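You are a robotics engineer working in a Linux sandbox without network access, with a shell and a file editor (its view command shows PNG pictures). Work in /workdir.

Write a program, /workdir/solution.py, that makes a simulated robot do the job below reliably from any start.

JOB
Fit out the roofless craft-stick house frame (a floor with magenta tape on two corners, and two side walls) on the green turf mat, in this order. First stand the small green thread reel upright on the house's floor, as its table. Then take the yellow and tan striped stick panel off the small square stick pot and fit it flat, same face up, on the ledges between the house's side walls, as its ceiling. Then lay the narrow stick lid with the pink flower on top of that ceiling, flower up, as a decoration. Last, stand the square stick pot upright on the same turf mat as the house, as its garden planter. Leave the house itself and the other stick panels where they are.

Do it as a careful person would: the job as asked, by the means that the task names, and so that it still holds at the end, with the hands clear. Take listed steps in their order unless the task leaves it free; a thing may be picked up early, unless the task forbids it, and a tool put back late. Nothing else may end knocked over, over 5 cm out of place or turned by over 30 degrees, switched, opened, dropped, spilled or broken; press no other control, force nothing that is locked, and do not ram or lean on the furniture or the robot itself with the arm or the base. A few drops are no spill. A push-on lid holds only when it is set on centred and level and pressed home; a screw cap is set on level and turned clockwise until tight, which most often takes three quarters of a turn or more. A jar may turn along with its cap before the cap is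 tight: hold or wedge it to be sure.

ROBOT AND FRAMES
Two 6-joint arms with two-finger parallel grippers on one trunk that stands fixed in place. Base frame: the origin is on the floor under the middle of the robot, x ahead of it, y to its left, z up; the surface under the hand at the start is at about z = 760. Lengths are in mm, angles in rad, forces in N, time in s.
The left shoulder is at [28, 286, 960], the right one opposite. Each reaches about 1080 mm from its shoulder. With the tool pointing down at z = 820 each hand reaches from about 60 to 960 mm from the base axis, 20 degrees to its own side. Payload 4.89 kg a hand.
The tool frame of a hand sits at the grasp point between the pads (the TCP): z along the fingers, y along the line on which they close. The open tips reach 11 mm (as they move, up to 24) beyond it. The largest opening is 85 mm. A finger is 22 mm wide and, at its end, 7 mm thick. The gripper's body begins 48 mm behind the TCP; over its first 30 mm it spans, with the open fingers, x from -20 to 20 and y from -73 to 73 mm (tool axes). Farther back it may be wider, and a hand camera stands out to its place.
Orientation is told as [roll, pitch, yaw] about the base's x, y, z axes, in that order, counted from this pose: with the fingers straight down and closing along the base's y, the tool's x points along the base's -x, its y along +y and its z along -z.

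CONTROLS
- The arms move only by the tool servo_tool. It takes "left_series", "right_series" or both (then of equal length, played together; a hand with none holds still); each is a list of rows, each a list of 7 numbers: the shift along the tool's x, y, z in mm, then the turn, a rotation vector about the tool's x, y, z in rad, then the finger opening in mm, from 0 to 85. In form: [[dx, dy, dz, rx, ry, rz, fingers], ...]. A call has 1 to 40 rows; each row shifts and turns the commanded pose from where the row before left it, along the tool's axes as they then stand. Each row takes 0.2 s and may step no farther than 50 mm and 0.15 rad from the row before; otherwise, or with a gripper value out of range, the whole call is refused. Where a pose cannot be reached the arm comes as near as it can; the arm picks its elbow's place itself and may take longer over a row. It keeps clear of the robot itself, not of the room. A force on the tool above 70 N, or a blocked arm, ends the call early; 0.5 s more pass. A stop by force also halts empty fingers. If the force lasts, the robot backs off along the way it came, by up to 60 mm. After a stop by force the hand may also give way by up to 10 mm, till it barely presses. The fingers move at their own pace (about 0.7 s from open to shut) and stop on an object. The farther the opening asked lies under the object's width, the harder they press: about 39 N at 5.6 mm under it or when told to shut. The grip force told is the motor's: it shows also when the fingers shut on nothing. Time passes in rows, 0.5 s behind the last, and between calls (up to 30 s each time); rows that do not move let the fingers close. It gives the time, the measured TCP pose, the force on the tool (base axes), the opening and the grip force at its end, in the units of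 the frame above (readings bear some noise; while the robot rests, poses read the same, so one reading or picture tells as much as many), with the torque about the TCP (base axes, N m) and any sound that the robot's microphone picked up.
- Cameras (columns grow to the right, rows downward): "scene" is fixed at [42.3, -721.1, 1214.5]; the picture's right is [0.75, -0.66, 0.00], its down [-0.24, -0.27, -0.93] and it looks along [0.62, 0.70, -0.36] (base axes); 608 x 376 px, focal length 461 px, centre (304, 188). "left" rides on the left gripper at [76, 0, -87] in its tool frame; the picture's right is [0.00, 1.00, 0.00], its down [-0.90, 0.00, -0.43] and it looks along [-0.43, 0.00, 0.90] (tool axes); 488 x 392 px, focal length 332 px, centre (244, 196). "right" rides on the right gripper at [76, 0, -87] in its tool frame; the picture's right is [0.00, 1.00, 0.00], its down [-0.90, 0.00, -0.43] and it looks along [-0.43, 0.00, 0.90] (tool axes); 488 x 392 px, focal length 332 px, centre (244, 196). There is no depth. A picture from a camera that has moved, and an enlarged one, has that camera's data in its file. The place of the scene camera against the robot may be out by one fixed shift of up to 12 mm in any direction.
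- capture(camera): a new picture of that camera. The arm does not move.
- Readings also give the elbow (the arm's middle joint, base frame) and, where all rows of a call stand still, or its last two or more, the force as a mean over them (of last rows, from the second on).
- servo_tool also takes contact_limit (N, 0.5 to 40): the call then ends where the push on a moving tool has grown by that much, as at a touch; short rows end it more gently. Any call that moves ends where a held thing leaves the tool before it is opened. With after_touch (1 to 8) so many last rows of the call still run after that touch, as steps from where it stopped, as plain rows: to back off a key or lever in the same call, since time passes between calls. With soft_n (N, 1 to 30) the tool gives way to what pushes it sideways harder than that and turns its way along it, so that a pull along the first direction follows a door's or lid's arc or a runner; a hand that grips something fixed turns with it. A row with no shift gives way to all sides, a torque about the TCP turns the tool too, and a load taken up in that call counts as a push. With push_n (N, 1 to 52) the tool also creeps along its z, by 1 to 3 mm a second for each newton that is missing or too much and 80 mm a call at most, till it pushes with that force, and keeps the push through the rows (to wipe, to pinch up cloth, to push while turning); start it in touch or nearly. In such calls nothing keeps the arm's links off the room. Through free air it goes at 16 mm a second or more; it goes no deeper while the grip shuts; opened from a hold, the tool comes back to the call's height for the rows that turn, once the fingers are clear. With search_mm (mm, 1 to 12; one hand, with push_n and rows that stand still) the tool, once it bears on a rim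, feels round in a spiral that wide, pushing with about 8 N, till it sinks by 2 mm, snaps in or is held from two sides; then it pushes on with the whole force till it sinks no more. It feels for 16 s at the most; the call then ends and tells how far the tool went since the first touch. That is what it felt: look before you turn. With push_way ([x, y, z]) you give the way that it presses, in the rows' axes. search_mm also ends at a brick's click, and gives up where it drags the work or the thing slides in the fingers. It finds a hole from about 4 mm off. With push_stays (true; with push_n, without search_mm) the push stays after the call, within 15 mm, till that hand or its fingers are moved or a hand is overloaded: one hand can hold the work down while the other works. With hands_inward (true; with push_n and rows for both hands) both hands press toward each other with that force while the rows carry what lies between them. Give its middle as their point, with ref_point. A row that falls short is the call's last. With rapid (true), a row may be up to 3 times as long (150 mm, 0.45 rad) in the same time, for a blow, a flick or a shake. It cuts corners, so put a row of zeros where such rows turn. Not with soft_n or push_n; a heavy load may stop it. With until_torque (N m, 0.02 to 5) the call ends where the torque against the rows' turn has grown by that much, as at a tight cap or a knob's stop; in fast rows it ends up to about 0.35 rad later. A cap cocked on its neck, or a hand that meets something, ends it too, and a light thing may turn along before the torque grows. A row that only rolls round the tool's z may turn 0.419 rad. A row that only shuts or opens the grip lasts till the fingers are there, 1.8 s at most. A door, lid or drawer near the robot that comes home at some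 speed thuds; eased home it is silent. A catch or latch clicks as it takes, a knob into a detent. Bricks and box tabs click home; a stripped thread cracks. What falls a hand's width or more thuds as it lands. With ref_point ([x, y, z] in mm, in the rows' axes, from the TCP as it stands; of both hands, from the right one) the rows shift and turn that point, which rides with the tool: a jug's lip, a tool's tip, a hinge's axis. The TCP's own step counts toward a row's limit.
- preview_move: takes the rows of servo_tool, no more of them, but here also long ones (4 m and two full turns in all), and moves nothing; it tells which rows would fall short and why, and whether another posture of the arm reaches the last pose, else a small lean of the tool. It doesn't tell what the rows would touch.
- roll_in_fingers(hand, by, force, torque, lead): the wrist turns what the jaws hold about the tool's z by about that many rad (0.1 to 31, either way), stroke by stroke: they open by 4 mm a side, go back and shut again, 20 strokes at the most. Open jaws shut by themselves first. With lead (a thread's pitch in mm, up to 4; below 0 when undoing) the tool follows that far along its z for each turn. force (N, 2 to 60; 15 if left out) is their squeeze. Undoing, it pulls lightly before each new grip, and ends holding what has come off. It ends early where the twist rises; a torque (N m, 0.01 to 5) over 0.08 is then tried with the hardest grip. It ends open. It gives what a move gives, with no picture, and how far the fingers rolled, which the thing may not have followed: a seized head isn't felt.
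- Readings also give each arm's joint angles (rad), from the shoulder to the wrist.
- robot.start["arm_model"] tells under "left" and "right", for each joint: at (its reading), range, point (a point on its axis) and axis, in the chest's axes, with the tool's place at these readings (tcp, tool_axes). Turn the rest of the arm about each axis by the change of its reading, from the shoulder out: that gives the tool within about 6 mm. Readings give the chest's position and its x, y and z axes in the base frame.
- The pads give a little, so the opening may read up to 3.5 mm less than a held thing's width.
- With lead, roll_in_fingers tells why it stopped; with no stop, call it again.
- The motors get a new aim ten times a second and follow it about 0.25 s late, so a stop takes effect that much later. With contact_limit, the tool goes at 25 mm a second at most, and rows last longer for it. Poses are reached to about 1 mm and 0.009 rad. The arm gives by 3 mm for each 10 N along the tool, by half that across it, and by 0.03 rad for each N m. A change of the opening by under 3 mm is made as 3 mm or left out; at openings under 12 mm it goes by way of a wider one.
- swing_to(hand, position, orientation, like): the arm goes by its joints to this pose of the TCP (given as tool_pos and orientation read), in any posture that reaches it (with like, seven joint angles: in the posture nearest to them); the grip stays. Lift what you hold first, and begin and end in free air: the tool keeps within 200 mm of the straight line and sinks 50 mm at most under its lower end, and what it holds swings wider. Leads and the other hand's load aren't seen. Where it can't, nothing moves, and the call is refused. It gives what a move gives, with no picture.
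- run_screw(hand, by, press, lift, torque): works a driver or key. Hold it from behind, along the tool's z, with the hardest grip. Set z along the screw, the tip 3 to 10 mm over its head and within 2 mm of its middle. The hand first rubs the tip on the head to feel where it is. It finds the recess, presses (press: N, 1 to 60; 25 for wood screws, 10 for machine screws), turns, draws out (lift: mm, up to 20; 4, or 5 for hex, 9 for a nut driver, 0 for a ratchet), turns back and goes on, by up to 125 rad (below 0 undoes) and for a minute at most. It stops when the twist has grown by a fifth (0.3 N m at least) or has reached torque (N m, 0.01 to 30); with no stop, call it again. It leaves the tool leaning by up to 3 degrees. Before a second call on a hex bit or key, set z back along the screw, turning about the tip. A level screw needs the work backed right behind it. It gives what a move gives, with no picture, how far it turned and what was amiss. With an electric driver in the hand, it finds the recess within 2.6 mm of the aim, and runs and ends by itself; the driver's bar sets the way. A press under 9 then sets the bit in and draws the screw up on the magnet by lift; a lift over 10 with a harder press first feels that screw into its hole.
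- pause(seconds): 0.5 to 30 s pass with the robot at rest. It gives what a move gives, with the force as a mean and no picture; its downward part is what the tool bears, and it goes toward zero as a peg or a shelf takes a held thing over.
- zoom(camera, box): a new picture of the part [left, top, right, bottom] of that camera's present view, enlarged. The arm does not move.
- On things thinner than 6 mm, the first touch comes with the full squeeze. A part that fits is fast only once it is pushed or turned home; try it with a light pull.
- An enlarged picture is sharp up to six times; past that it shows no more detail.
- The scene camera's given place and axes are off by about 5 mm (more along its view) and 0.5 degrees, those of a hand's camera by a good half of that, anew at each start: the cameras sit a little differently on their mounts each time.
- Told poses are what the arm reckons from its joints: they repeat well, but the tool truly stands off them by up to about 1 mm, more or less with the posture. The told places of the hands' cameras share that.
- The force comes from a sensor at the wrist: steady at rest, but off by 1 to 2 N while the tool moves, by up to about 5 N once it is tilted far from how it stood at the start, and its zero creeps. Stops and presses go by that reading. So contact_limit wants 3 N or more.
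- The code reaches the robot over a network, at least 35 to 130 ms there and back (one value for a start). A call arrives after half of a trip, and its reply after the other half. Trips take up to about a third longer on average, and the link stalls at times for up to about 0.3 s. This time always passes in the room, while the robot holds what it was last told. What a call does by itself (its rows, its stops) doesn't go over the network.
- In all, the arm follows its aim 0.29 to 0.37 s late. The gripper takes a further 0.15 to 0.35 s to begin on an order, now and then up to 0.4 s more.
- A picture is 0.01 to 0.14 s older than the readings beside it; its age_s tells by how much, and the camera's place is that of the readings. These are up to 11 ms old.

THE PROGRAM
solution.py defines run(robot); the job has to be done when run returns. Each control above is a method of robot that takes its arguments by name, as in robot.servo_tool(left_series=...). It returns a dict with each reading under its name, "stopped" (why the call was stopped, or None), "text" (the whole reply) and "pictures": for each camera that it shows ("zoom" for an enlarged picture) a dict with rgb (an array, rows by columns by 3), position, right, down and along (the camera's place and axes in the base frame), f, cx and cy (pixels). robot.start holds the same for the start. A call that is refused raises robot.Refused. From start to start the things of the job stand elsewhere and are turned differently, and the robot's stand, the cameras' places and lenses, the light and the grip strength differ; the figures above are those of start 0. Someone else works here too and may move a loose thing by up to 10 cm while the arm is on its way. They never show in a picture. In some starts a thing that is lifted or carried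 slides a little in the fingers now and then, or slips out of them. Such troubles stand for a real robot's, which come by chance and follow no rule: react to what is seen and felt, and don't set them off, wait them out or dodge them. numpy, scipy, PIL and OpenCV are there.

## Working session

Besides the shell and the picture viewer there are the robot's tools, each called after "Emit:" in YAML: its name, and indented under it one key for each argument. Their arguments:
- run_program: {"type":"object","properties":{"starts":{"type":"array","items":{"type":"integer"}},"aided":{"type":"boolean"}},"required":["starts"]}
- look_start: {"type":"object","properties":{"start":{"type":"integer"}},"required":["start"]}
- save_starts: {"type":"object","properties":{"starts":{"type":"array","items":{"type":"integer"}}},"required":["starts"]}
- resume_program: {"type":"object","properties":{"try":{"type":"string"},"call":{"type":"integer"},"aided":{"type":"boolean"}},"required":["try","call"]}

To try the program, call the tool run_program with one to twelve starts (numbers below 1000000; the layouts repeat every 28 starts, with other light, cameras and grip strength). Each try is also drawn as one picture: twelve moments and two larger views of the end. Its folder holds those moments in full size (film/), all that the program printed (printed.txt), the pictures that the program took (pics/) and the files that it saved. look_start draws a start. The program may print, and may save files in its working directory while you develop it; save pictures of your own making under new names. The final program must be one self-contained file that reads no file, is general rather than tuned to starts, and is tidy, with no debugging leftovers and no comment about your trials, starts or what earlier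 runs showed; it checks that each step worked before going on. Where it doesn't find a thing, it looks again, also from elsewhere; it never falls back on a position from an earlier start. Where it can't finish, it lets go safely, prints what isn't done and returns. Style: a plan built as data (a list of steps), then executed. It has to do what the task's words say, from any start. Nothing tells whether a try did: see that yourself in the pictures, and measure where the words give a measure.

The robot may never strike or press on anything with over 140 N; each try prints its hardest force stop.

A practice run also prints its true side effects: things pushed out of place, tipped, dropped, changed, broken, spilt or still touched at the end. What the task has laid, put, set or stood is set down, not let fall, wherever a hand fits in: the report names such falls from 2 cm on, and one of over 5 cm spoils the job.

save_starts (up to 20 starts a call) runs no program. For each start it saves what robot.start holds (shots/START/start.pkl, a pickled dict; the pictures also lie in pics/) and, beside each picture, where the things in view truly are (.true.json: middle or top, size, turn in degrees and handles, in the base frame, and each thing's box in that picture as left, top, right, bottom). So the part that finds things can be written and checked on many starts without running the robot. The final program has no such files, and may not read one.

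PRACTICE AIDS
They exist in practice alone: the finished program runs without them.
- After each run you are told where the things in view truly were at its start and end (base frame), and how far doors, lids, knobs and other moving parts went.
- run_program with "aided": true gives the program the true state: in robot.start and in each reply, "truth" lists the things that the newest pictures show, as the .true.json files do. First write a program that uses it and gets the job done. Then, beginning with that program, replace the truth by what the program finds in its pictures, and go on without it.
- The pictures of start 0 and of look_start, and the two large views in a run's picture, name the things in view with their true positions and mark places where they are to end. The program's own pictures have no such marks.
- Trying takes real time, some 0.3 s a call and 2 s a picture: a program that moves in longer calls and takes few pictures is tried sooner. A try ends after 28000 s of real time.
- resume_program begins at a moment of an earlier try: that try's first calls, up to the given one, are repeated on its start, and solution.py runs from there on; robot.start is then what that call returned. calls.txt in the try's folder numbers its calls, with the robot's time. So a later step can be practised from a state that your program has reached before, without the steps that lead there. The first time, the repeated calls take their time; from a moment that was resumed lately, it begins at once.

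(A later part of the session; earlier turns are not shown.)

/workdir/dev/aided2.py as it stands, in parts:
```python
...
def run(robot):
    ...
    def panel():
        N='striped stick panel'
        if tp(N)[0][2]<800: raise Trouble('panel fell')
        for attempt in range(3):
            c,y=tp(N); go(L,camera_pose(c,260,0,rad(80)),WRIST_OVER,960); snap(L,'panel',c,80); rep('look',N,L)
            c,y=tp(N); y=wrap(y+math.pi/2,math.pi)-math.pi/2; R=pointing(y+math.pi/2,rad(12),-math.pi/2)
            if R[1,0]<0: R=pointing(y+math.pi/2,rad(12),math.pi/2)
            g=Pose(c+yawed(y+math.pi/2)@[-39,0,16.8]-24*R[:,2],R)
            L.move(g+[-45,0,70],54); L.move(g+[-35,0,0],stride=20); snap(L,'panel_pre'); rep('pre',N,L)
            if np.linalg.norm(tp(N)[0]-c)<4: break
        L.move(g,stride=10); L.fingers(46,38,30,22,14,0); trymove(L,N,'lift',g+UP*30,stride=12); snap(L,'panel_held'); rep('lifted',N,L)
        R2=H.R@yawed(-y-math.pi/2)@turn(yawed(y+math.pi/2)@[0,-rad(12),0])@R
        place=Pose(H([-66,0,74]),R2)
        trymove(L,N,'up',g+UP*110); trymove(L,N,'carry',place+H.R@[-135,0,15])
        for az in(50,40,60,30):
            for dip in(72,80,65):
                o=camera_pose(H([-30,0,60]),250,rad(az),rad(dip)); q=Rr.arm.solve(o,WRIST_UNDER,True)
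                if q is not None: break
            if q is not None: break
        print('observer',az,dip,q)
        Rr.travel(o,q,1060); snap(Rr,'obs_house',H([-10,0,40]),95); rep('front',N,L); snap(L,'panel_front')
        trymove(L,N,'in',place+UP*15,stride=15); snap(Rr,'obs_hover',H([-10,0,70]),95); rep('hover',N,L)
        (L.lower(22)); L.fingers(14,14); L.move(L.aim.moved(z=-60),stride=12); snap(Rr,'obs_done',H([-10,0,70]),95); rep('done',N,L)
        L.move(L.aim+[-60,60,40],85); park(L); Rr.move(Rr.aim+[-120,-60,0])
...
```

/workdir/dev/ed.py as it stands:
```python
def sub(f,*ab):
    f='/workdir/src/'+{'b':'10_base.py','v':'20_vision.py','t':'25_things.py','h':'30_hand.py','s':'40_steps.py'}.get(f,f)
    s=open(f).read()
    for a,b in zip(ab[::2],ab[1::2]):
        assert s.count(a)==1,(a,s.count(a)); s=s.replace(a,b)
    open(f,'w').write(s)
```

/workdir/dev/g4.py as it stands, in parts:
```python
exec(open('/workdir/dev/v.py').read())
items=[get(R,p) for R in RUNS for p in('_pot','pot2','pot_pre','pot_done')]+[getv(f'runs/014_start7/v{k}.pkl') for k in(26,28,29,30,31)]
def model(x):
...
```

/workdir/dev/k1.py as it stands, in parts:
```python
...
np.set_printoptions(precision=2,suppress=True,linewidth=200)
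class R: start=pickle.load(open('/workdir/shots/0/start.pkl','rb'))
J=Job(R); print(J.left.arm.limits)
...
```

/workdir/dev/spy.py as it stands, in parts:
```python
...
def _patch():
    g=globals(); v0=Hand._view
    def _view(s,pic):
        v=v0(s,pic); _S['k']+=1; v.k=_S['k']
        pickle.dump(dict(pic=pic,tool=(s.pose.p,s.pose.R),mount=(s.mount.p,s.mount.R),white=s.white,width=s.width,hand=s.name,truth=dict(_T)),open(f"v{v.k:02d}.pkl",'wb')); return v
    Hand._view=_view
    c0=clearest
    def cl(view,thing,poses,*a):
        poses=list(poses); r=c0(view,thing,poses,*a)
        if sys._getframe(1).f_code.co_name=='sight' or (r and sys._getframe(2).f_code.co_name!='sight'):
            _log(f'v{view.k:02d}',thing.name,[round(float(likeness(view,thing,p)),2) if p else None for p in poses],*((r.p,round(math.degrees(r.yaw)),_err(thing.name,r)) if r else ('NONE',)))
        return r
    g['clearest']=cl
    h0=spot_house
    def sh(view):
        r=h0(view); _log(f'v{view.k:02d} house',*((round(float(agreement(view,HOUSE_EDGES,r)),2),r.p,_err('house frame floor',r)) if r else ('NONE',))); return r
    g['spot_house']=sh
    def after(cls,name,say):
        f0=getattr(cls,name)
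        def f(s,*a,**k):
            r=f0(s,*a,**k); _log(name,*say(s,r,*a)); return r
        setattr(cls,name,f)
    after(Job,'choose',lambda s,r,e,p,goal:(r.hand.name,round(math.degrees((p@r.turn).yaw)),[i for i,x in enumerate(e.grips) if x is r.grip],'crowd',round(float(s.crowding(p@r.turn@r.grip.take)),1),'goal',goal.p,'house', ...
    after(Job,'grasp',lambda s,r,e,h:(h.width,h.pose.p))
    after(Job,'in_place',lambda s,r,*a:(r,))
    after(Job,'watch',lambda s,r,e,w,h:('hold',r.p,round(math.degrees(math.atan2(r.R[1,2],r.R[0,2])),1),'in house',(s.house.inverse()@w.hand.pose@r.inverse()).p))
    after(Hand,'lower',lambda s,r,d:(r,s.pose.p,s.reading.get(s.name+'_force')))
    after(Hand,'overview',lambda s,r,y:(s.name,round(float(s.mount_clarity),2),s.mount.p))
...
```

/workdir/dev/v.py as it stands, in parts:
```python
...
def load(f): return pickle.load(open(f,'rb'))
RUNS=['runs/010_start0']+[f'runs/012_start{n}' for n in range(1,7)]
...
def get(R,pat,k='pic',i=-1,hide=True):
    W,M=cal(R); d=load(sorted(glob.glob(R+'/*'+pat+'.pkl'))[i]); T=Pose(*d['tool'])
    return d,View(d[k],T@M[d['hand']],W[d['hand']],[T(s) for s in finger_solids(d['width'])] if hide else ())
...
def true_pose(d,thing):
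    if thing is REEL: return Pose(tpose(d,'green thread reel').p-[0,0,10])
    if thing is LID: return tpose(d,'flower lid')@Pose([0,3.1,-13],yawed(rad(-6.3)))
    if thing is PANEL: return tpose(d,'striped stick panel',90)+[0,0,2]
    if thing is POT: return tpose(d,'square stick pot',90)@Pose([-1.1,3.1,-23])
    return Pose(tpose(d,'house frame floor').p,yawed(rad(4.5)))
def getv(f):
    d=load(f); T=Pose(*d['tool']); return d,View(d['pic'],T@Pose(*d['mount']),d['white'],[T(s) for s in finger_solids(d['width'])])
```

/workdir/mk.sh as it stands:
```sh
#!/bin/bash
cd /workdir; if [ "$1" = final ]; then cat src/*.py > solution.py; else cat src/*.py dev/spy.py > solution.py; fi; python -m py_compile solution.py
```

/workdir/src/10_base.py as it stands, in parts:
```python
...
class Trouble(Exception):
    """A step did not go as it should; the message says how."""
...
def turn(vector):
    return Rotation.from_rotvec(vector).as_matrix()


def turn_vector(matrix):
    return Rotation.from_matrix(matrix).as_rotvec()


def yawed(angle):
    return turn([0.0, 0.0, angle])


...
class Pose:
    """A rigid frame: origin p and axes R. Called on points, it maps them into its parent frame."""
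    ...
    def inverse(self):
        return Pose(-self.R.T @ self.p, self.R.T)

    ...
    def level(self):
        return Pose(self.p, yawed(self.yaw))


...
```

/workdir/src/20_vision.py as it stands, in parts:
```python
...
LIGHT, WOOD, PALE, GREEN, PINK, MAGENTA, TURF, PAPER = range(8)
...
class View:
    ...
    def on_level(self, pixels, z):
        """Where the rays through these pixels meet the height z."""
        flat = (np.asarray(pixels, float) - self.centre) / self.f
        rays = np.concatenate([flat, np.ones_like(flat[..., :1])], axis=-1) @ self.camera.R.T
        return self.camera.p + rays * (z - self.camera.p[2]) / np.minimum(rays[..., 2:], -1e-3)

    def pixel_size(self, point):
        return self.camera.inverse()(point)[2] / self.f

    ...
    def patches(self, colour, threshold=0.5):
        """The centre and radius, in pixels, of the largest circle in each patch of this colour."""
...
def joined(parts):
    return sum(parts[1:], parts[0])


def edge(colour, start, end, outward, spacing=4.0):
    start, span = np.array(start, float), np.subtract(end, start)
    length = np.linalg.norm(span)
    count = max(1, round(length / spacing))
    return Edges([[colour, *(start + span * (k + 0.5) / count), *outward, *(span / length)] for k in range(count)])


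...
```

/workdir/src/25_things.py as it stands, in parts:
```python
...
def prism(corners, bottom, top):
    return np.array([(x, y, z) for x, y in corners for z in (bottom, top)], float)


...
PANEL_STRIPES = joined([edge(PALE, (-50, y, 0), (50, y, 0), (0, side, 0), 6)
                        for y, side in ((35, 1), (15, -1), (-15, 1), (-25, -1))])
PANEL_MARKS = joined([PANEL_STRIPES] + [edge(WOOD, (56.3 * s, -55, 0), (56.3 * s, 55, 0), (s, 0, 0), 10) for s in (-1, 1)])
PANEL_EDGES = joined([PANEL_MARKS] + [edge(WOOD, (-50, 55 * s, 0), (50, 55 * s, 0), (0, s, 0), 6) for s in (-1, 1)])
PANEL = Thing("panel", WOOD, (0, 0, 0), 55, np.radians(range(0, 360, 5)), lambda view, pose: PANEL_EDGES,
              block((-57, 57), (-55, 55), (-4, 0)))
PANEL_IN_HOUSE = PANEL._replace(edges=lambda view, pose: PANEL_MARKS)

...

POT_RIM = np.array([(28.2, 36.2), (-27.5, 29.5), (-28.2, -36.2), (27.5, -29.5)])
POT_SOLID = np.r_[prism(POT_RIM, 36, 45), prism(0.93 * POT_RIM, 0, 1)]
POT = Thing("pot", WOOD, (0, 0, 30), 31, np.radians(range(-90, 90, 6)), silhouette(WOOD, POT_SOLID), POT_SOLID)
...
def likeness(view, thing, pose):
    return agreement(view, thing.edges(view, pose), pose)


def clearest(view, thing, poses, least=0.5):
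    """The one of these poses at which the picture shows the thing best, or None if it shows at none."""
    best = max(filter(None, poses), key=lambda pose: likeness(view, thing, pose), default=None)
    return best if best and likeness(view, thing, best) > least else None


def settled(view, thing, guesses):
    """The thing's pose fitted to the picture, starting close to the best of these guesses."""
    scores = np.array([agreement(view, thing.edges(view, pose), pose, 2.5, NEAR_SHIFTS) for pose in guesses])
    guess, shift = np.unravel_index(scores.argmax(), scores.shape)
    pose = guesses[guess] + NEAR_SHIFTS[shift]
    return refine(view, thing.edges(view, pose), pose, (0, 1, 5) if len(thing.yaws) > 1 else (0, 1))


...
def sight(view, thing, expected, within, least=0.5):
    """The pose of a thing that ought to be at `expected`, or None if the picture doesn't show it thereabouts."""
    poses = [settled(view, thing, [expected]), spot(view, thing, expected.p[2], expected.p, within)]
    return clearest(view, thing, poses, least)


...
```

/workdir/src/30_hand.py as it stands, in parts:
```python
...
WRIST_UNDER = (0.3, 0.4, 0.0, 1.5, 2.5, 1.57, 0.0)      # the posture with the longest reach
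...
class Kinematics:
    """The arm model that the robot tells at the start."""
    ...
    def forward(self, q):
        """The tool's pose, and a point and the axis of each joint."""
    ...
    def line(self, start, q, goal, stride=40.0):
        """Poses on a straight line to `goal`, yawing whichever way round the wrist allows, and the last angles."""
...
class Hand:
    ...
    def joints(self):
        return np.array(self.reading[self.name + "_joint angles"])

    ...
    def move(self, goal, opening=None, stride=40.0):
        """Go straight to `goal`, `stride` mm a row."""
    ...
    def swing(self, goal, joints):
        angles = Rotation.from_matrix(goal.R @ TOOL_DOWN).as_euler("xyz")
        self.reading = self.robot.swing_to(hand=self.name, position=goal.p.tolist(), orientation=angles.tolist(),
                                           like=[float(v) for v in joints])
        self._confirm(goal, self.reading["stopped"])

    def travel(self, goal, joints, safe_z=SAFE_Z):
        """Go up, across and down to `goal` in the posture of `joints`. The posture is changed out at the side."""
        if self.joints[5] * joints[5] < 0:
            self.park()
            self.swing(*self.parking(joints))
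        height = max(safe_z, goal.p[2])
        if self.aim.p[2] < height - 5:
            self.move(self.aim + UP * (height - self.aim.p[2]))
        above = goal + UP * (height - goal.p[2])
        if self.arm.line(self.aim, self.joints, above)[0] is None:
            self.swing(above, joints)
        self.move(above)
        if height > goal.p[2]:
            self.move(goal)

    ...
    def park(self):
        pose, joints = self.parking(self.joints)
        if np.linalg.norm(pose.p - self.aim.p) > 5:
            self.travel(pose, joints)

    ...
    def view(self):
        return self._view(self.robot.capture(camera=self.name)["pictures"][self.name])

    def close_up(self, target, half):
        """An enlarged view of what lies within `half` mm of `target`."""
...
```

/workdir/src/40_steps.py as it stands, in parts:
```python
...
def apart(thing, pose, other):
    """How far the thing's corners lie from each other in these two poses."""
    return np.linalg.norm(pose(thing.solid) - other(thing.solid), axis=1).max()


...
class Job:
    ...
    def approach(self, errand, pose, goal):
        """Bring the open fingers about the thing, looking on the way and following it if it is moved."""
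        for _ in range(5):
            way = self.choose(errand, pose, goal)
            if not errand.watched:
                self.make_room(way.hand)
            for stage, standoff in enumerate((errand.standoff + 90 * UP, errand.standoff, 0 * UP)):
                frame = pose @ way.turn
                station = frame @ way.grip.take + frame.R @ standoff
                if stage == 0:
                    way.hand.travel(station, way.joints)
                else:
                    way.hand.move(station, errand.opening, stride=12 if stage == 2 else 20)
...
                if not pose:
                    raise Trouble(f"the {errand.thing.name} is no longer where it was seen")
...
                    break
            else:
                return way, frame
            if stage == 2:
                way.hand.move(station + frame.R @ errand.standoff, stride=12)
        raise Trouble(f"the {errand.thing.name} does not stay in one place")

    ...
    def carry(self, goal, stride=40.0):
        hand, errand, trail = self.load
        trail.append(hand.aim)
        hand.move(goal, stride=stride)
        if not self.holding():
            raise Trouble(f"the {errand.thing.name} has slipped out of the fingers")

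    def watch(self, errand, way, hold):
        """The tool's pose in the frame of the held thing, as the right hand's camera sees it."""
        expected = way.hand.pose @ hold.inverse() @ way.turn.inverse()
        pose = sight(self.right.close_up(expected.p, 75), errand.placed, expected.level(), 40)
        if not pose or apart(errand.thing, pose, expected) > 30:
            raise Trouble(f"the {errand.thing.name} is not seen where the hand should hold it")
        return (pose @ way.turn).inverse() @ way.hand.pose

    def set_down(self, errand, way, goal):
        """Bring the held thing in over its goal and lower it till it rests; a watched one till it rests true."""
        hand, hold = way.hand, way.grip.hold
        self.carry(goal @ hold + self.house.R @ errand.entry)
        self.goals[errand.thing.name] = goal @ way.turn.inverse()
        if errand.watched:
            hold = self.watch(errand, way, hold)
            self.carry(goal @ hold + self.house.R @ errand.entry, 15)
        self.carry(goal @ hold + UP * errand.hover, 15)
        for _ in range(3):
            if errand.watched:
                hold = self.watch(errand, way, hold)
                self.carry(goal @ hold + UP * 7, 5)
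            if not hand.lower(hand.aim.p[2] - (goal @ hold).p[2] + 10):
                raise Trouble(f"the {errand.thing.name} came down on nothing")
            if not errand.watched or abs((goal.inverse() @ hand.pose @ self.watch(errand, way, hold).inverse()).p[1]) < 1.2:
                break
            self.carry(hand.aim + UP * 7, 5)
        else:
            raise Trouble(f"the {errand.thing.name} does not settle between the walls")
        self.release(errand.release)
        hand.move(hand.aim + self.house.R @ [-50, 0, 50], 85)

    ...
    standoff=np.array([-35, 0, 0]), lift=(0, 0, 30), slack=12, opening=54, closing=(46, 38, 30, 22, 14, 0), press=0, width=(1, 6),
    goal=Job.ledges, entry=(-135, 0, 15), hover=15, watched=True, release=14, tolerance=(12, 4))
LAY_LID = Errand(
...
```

```bash
cd /workdir && python - <<'E'
exec(open('/workdir/dev/ed.py').read())
sub('t',"[(28.2, 36.2), (-27.5, 29.5), (-28.2, -36.2), (27.5, -29.5)]","[(29.3, 37.6), (-28.7, 30.6), (-29.3, -37.6), (28.7, -30.6)]",
"prism(POT_RIM, 36, 45), prism(0.93 * POT_RIM, 0, 1)","prism(POT_RIM, 33, 43.5), prism(0.96 * POT_RIM, 0, 1)",
'''PANEL_MARKS = joined([PANEL_STRIPES] + [edge(WOOD, (56.3 * s, -55, 0), (56.3 * s, 55, 0), (s, 0, 0), 10) for s in (-1, 1)])
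PANEL_EDGES = joined([PANEL_MARKS] + [edge(WOOD, (-50, 55 * s, 0), (50, 55 * s, 0), (0, s, 0), 6) for s in (-1, 1)])
''','''PANEL_EDGES = joined([PANEL_STRIPES]
                     + [edge(WOOD, (56.3 * s, -55, 0), (56.3 * s, 55, 0), (s, 0, 0), 10) for s in (-1, 1)]
                     + [edge(WOOD, (-50, 55 * s, 0), (50, 55 * s, 0), (0, s, 0), 6) for s in (-1, 1)])
PANEL_MARKS = joined([PANEL_STRIPES] + [edge(LIGHT, (56.3 * s, 20 * t, 0), (56.3 * s, 50 * t, 0), (s, 0, 0), 10)
                                        for s in (-1, 1) for t in (-1, 1)])
''')
sub('h','''        if self.arm.line(self.aim, self.joints, above)[0] is None:
            self.swing(above, joints)
''','''        if abs(joints[6] - self.joints[6]) > 2.5:
            with suppress(Trouble):
                for angle in [(joints[6] - self.joints[6]) / 3] * 3:
                    self.move(self.aim @ Pose(R=yawed(angle)))
        if self.arm.line(self.aim, self.joints, above)[0] is None:
            self.park()
            self.swing(above, joints)
''')
sub('s','''                expected, pose = pose, sight(way.hand.view(), errand.thing, pose, 160, least=0.3)
                if not pose:
                    raise Trouble(f"the {errand.thing.name} is no longer where it was seen")
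                if apart(errand.thing, pose, expected) > (20 if stage == 0 else errand.slack):
                    break
''','''                view = way.hand.view()
                seen = sight(view, errand.thing, pose, 160, least=0.3)
                if not seen and stage == 0:
                    raise Trouble(f"the {errand.thing.name} is no longer where it was seen")
                moved = not seen or apart(errand.thing, seen, pose) > (20 if stage == 0 else errand.slack)
                pose = clearest(view, errand.thing, [seen], 0.6) or pose
                if moved:
                    break
''',
'''    def watch(self, errand, way, hold):
        """The tool's pose in the frame of the held thing, as the right hand's camera sees it."""
        expected = way.hand.pose @ hold.inverse() @ way.turn.inverse()
        pose = sight(self.right.close_up(expected.p, 75), errand.placed, expected.level(), 40)
        if not pose or apart(errand.thing, pose, expected) > 30:
            raise Trouble(f"the {errand.thing.name} is not seen where the hand should hold it")
''','''    def watch(self, thing, way, hold):
        """The tool's pose in the frame of the held thing, as the right hand's camera sees it."""
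        expected = way.hand.pose @ hold.inverse() @ way.turn.inverse()
        pose = sight(self.right.close_up(expected.p, 75), thing, expected.level(), 40, least=0.4)
        if not pose or apart(thing, pose, expected) > 30:
            raise Trouble(f"the {thing.name} is not seen where the hand should hold it")
''',
'''            hold = self.watch(errand, way, hold)
            self.carry(goal @ hold + self.house.R @ errand.entry, 15)''','''            hold = self.watch(errand.thing, way, hold)
            self.carry(goal @ hold + self.house.R @ errand.entry, 15)''',
"                hold = self.watch(errand, way, hold)\n","                hold = self.watch(errand.placed, way, hold)\n",
"self.watch(errand, way, hold).inverse()","self.watch(errand.placed, way, hold).inverse()")
E
cat > dev/g5.py <<'E'
exec(open('/workdir/dev/v.py').read())
items=[getv(f'runs/014_start7/v{k}.pkl') for k in(15,16,17,18)]+[get(R,p,'zoom') for R in RUNS for p in('obs_hover','obs_done')]
for d,v in items:
    t=true_pose(d,PANEL); o=[]
    for off in([0,0,0],[4,2,0]):
        p=sight(v,PANEL_IN_HOUSE,t+off,40,.2); o+=[round(likeness(v,PANEL_IN_HOUSE,p),2),p.p-t.p,round(math.degrees(p.yaw-t.yaw),1)]
    print(*o)
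exec(open('/workdir/src/40_steps.py').read())
class R: start=pickle.load(open('/workdir/shots/0/start.pkl','rb'))
K=Kinematics(R.start,'left'); q=np.array(WRIST_UNDER); a=K.forward(q)[0]; q[6]+=.3; print(turn_vector((a.inverse()@K.forward(q)[0]).R))
for R in RUNS:
    d,v=get(R,'01_over'); print([ (round(likeness(v,POT,p),2),p.p) for c,r in v.patches(WOOD) for key in [v.on_level(c,790)] if .6<r*v.pixel_size(key)/31<1.6 for p in [settled(v,POT,[Pose(key-[0,0,30],yawed(a)) for a in POT.yaws])]])
E
python dev/g5.py
```

```text
0.7 [-1.7   0.69  0.  ] 0.4 0.7 [-1.71  0.69  0.  ] 0.4
0.69 [-1.25  0.74  0.  ] -0.4 0.7 [1.19 0.92 0.  ] -0.5
0.73 [1.64 0.94 0.  ] 0.1 0.73 [1.66 0.95 0.  ] 0.1
0.73 [0.96 0.01 0.  ] 0.0 0.73 [0.96 0.01 0.  ] 0.0
0.59 [-0.13  1.47  0.  ] 0.4 0.6 [-0.09  1.48  0.  ] 0.4
0.62 [7.82 1.79 0.  ] 0.3 0.62 [7.82 1.79 0.  ] 0.3
0.63 [0.18 0.25 0.  ] -0.1 0.63 [0.85 0.28 0.  ] -0.1
0.64 [1.26 0.36 0.  ] 0.2 0.66 [-6.48 -0.19  0.  ] 0.0
0.58 [ 0.95 -0.28  0.  ] -0.6 0.58 [ 0.96 -0.28  0.  ] -0.6
0.61 [6.56 1.16 0.  ] -0.4 0.59 [1.23 0.72 0.  ] -0.4
0.62 [-1.67 -0.18  0.  ] 0.4 0.62 [-1.72 -0.18  0.  ] 0.4
0.65 [7.61 0.5  0.  ] 0.5 0.66 [-5.93 -0.56  0.  ] 0.5
0.63 [1.32 0.15 0.  ] 0.4 0.63 [1.31 0.15 0.  ] 0.4
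0.63 [9.31 0.52 0.  ] 0.4 0.64 [-5.32 -0.59  0.  ] 0.4
0.65 [2.52 1.43 0.  ] 0.4 0.65 [2.51 1.43 0.  ] 0.4
0.65 [-3.57  0.7   0.  ] 0.5 0.65 [3.11 1.25 0.  ] 0.6
0.64 [-2.24  0.82  0.  ] 0.4 0.64 [-2.13  0.84  0.  ] 0.4
0.67 [-7.56  0.33  0.  ] 0.4 0.67 [6.63 1.44 0.  ] 0.5
[-0.  -0.  -0.3]
[]
[]
[]
[]
[]
[]
[]
```

```bash
cd /workdir && python - <<'E'
exec(open('/workdir/dev/ed.py').read())
sub('t','''PANEL_MARKS = joined([PANEL_STRIPES] + [edge(LIGHT, (56.3 * s, 20 * t, 0), (56.3 * s, 50 * t, 0), (s, 0, 0), 10)
                                        for s in (-1, 1) for t in (-1, 1)])
''','',"pose: PANEL_MARKS)","pose: PANEL_STRIPES)")
sub('h',"[(joints[6] - self.joints[6]) / 3]","[(self.joints[6] - joints[6]) / 3]")
sub('s','''                hold = self.watch(errand.placed, way, hold)
''','''                across = self.watch(errand.placed, way, hold)       # between the walls only the stripes stand out
                hold = Pose([hold.p[0], *across.p[1:]], across.R)
''',"tolerance=(12, 4)","tolerance=(15, 4)")
E
sed -i "s/after(Job,'watch',lambda s,r,e,w,h/after(Job,'watch',lambda s,r,e,w,h/" dev/spy.py; ./mk.sh
```

```text
(no output)
```

Emit:
run_program:
  starts: [21,24,12]
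  aided: true

```text
start 21: the program ran to its end; ended at 199 s after 118 calls; force stops 0; side effects: none; picture: runs/015_start21/film.png
truly, at the start (base frame, mm): green thread reel middle [527.0, 178.0, 770.0], turned 97.0 degrees; house frame floor top [895.0, 38.0, 857.0], turned -86.0 degrees; striped stick panel middle [602.0, 180.0, 807.0], turned -90.0 degrees; house frame ledges top [895.0, 38.0, 928.0], turned -86.0 degrees; flower lid middle [469.0, -35.0, 773.0], turned -48.0 degrees; top of the striped panel top [602.0, 180.0, 809.0], turned -90.0 degrees; square stick pot middle [601.0, 180.0, 783.0], turned -90.0 degrees; green turf mat middle [878.0, 13.0, 833.0], turned -90.0 degrees; roof panel middle [972.0, -191.0, 895.0], turned -109.0 degrees; maroon bottle cap middle [600.0, -80.0, 766.0], turned -90.0 degrees; white tape liner middle [785.0, -293.0, 832.0], its own corners [[791.0, -269.0, 831.0], [749.0, -342.0, 829.0], [768.0, -327.0, 831.0], [827.0, -255.0, 837.0]], 100% lying open; white tape liner middle [837.0, -218.0, 838.0], its own corners [[837.0, -184.0, 837.0], [820.0, -246.0, 836.0], [842.0, -229.0, 838.0], [843.0, -182.0, 838.0]], 100% lying open; white tape liner middle [821.0, -259.0, 834.0], its own corners [[791.0, -222.0, 834.0], [841.0, -301.0, 830.0], [851.0, -296.0, 833.0], [815.0, -234.0, 839.0]], 100% lying open; craft stick middle [852.0, -191.0, 838.0], turned -81.0 degrees; craft stick middle [855.0, -202.0, 840.0], turned -168.0 degrees; craft stick middle [860.0, -114.0, 841.0], turned -132.0 degrees
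truly, at the end (base frame, mm): green thread reel middle [873.0, 37.0, 867.0], turned 103.0 degrees; house frame floor top [895.0, 38.0, 857.0], turned -86.0 degrees; striped stick panel middle [897.0, 38.0, 930.0], turned -85.0 degrees; house frame ledges top [895.0, 38.0, 928.0], turned -86.0 degrees; flower lid middle [896.0, 35.0, 945.0], turned 10.0 degrees; top of the striped panel top [897.0, 38.0, 932.0], turned -85.0 degrees; square stick pot middle [794.0, 130.0, 860.0], turned 5.0 degrees; green turf mat middle [878.0, 13.0, 833.0], turned -90.0 degrees; roof panel middle [972.0, -191.0, 895.0], turned -109.0 degrees; purple tape piece middle [519.0, -651.0, 764.0], turned -95.0 degrees; purple tape piece middle [521.0, -677.0, 764.0], turned -86.0 degrees; tape board middle [550.0, -690.0, 761.0], turned -90.0 degrees; purple tape piece middle [518.0, -703.0, 764.0], turned -92.0 degrees; wood chip middle [625.0, -655.0, 761.0], turned -140.0 degrees; wood chip middle [660.0, -620.0, 761.0], turned -70.0 degrees; purple tape piece middle [520.0, -729.0, 764.0], turned -83.0 degrees
truly, parts that move: bead box lid turns from 0 (shut) to 150 (open) degrees: -0 at the start, -0 to -0 on the way, -0 at the end
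All four things are in their places.

start 24: the program ran to its end; ended at 54 s after 37 calls; force stops 0; side effects: none; picture: runs/015_start24/film.png
truly, at the start (base frame, mm): green thread reel middle [624.0, 214.0, 770.0], turned 128.0 degrees; striped stick panel middle [602.0, 130.0, 807.0], turned -90.0 degrees; house frame ledges top [895.0, -12.0, 928.0], turned -86.0 degrees; flower lid middle [399.0, -264.0, 773.0], turned -180.0 degrees; top of the striped panel top [602.0, 130.0, 809.0], turned -90.0 degrees; square stick pot middle [601.0, 130.0, 783.0], turned -90.0 degrees; green turf mat middle [878.0, -37.0, 833.0], turned -90.0 degrees; roof panel middle [972.0, -241.0, 895.0], turned -109.0 degrees; white tape liner middle [785.0, -343.0, 832.0], its own corners [[791.0, -319.0, 831.0], [749.0, -392.0, 829.0], [768.0, -377.0, 831.0], [827.0, -305.0, 837.0]], 100% lying open; white tape liner middle [821.0, -309.0, 834.0], its own corners [[791.0, -272.0, 834.0], [841.0, -351.0, 830.0], [851.0, -346.0, 833.0], [814.0, -284.0, 839.0]], 100% lying open; maroon bottle cap middle [600.0, -130.0, 766.0], turned -90.0 degrees; white tape liner middle [837.0, -268.0, 838.0], its own corners [[837.0, -234.0, 837.0], [820.0, -296.0, 836.0], [842.0, -279.0, 838.0], [843.0, -232.0, 838.0]], 100% lying open; craft stick middle [845.0, -291.0, 831.0], turned -40.0 degrees; craft stick middle [852.0, -241.0, 838.0], turned -81.0 degrees; craft stick middle [855.0, -252.0, 840.0], turned -168.0 degrees; white tape liner middle [838.0, -344.0, 831.0], its own corners [[834.0, -336.0, 831.0], [816.0, -362.0, 831.0], [865.0, -342.0, 832.0], [866.0, -332.0, 830.0]], 100% lying open
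truly, at the end (base frame, mm): green thread reel middle [874.0, -15.0, 867.0], turned -158.0 degrees; house frame floor top [895.0, -12.0, 857.0], turned -86.0 degrees; striped stick panel middle [602.0, 130.0, 807.0], turned -90.0 degrees; house frame ledges top [895.0, -12.0, 928.0], turned -86.0 degrees; flower lid middle [399.0, -264.0, 773.0], turned -180.0 degrees; top of the striped panel top [602.0, 130.0, 809.0], turned -90.0 degrees; square stick pot middle [601.0, 130.0, 783.0], turned -90.0 degrees; green turf mat middle [878.0, -37.0, 833.0], turned -90.0 degrees; roof panel middle [972.0, -241.0, 895.0], turned -109.0 degrees; stick house frame middle [895.0, -12.0, 915.0], turned -86.0 degrees; wood chip middle [850.0, -110.0, 838.0], turned -15.0 degrees; wide tape roll middle [885.0, -153.0, 865.0], turned -90.0 degrees; craft stick middle [885.0, -138.0, 838.0], turned -131.0 degrees; skewer panel middle [897.0, 107.0, 840.0], turned -83.0 degrees; craft stick middle [910.0, -135.0, 839.0], turned -142.0 degrees; craft stick middle [900.0, -161.0, 839.0], turned -136.0 degrees
truly, parts that move: bead box lid turns from 0 (shut) to 150 (open) degrees: -0 at the start, -0 to -0 on the way, -0 at the end
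Could not fit the panel on the ledges: the left arm has no straight way to its next pose
Could not fit the panel on the ledges: the left arm has no straight way to its next pose
Could not fit the panel on the ledges: the left arm has no straight way to its next pose
Could not fit the panel on the ledges: the left arm has no straight way to its next pose
Could not fit the panel on the ledges: the left arm has no straight way to its next pose
Not done: fit the panel on the ledges; lay the lid on the ceiling; stand the pot on the turf mat

start 12: the program ran to its end; ended at 61 s after 39 calls; force stops 0; side effects: none; picture: runs/015_start12/film.png
truly, at the start (base frame, mm): green thread reel middle [662.0, -185.0, 770.0], turned -58.0 degrees; house frame floor top [945.0, -12.0, 857.0], turned -86.0 degrees; striped stick panel middle [652.0, 130.0, 807.0], turned -90.0 degrees; house frame ledges top [945.0, -12.0, 928.0], turned -86.0 degrees; flower lid middle [582.0, -328.0, 773.0], turned 48.0 degrees; top of the striped panel top [652.0, 130.0, 809.0], turned -90.0 degrees; square stick pot middle [651.0, 130.0, 783.0], turned -90.0 degrees; green turf mat middle [928.0, -37.0, 833.0], turned -90.0 degrees; roof panel middle [1022.0, -241.0, 895.0], turned -109.0 degrees; pen stand with a star middle [809.0, 292.0, 802.0], turned -114.0 degrees; braided stick pot middle [904.0, 343.0, 887.0], turned -90.0 degrees; olive lattice basket middle [940.0, 295.0, 857.0], turned -122.0 degrees; pink-lined stick pot middle [965.0, 323.0, 883.0], turned -90.0 degrees; skewer panel middle [947.0, 107.0, 840.0], turned -83.0 degrees; maroon bottle cap middle [650.0, -130.0, 766.0], turned -90.0 degrees; wood chip middle [810.0, -70.0, 838.0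], turned -115.0 degrees
truly, at the end (base frame, mm): green thread reel middle [925.0, -14.0, 867.0], turned -83.0 degrees; house frame floor top [945.0, -12.0, 857.0], turned -86.0 degrees; striped stick panel middle [652.0, 130.0, 807.0], turned -90.0 degrees; house frame ledges top [945.0, -12.0, 928.0], turned -86.0 degrees; flower lid middle [582.0, -328.0, 773.0], turned 48.0 degrees; top of the striped panel top [652.0, 130.0, 809.0], turned -90.0 degrees; square stick pot middle [651.0, 130.0, 783.0], turned -90.0 degrees; green turf mat middle [928.0, -37.0, 833.0], turned -90.0 degrees; roof panel middle [1022.0, -241.0, 895.0], turned -109.0 degrees; stick house frame middle [945.0, -12.0, 915.0], turned -86.0 degrees; wood chip middle [810.0, -70.0, 838.0], turned -115.0 degrees; wood chip middle [900.0, -110.0, 838.0], turned -15.0 degrees; wide tape roll middle [935.0, -153.0, 865.0], turned -90.0 degrees; craft stick middle [935.0, -138.0, 838.0], turned -131.0 degrees; craft stick middle [910.0, -164.0, 841.0], turned -132.0 degrees; skewer panel middle [947.0, 107.0, 840.0], turned -83.0 degrees
truly, parts that move: bead box lid turns from 0 (shut) to 150 (open) degrees: -0 at the start, -0 to -0 on the way, -0 at the end
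Could not fit the panel on the ledges: the right arm has no straight way to its next pose
Could not fit the panel on the ledges: the right arm has no straight way to its next pose
Could not fit the panel on the ledges: the right arm has no straight way to its next pose
Could not fit the panel on the ledges: the right arm has no straight way to its next pose
Could not fit the panel on the ledges: the right arm has no straight way to its next pose
Not done: fit the panel on the ledges; lay the lid on the ceiling; stand the pot on the turf mat
```

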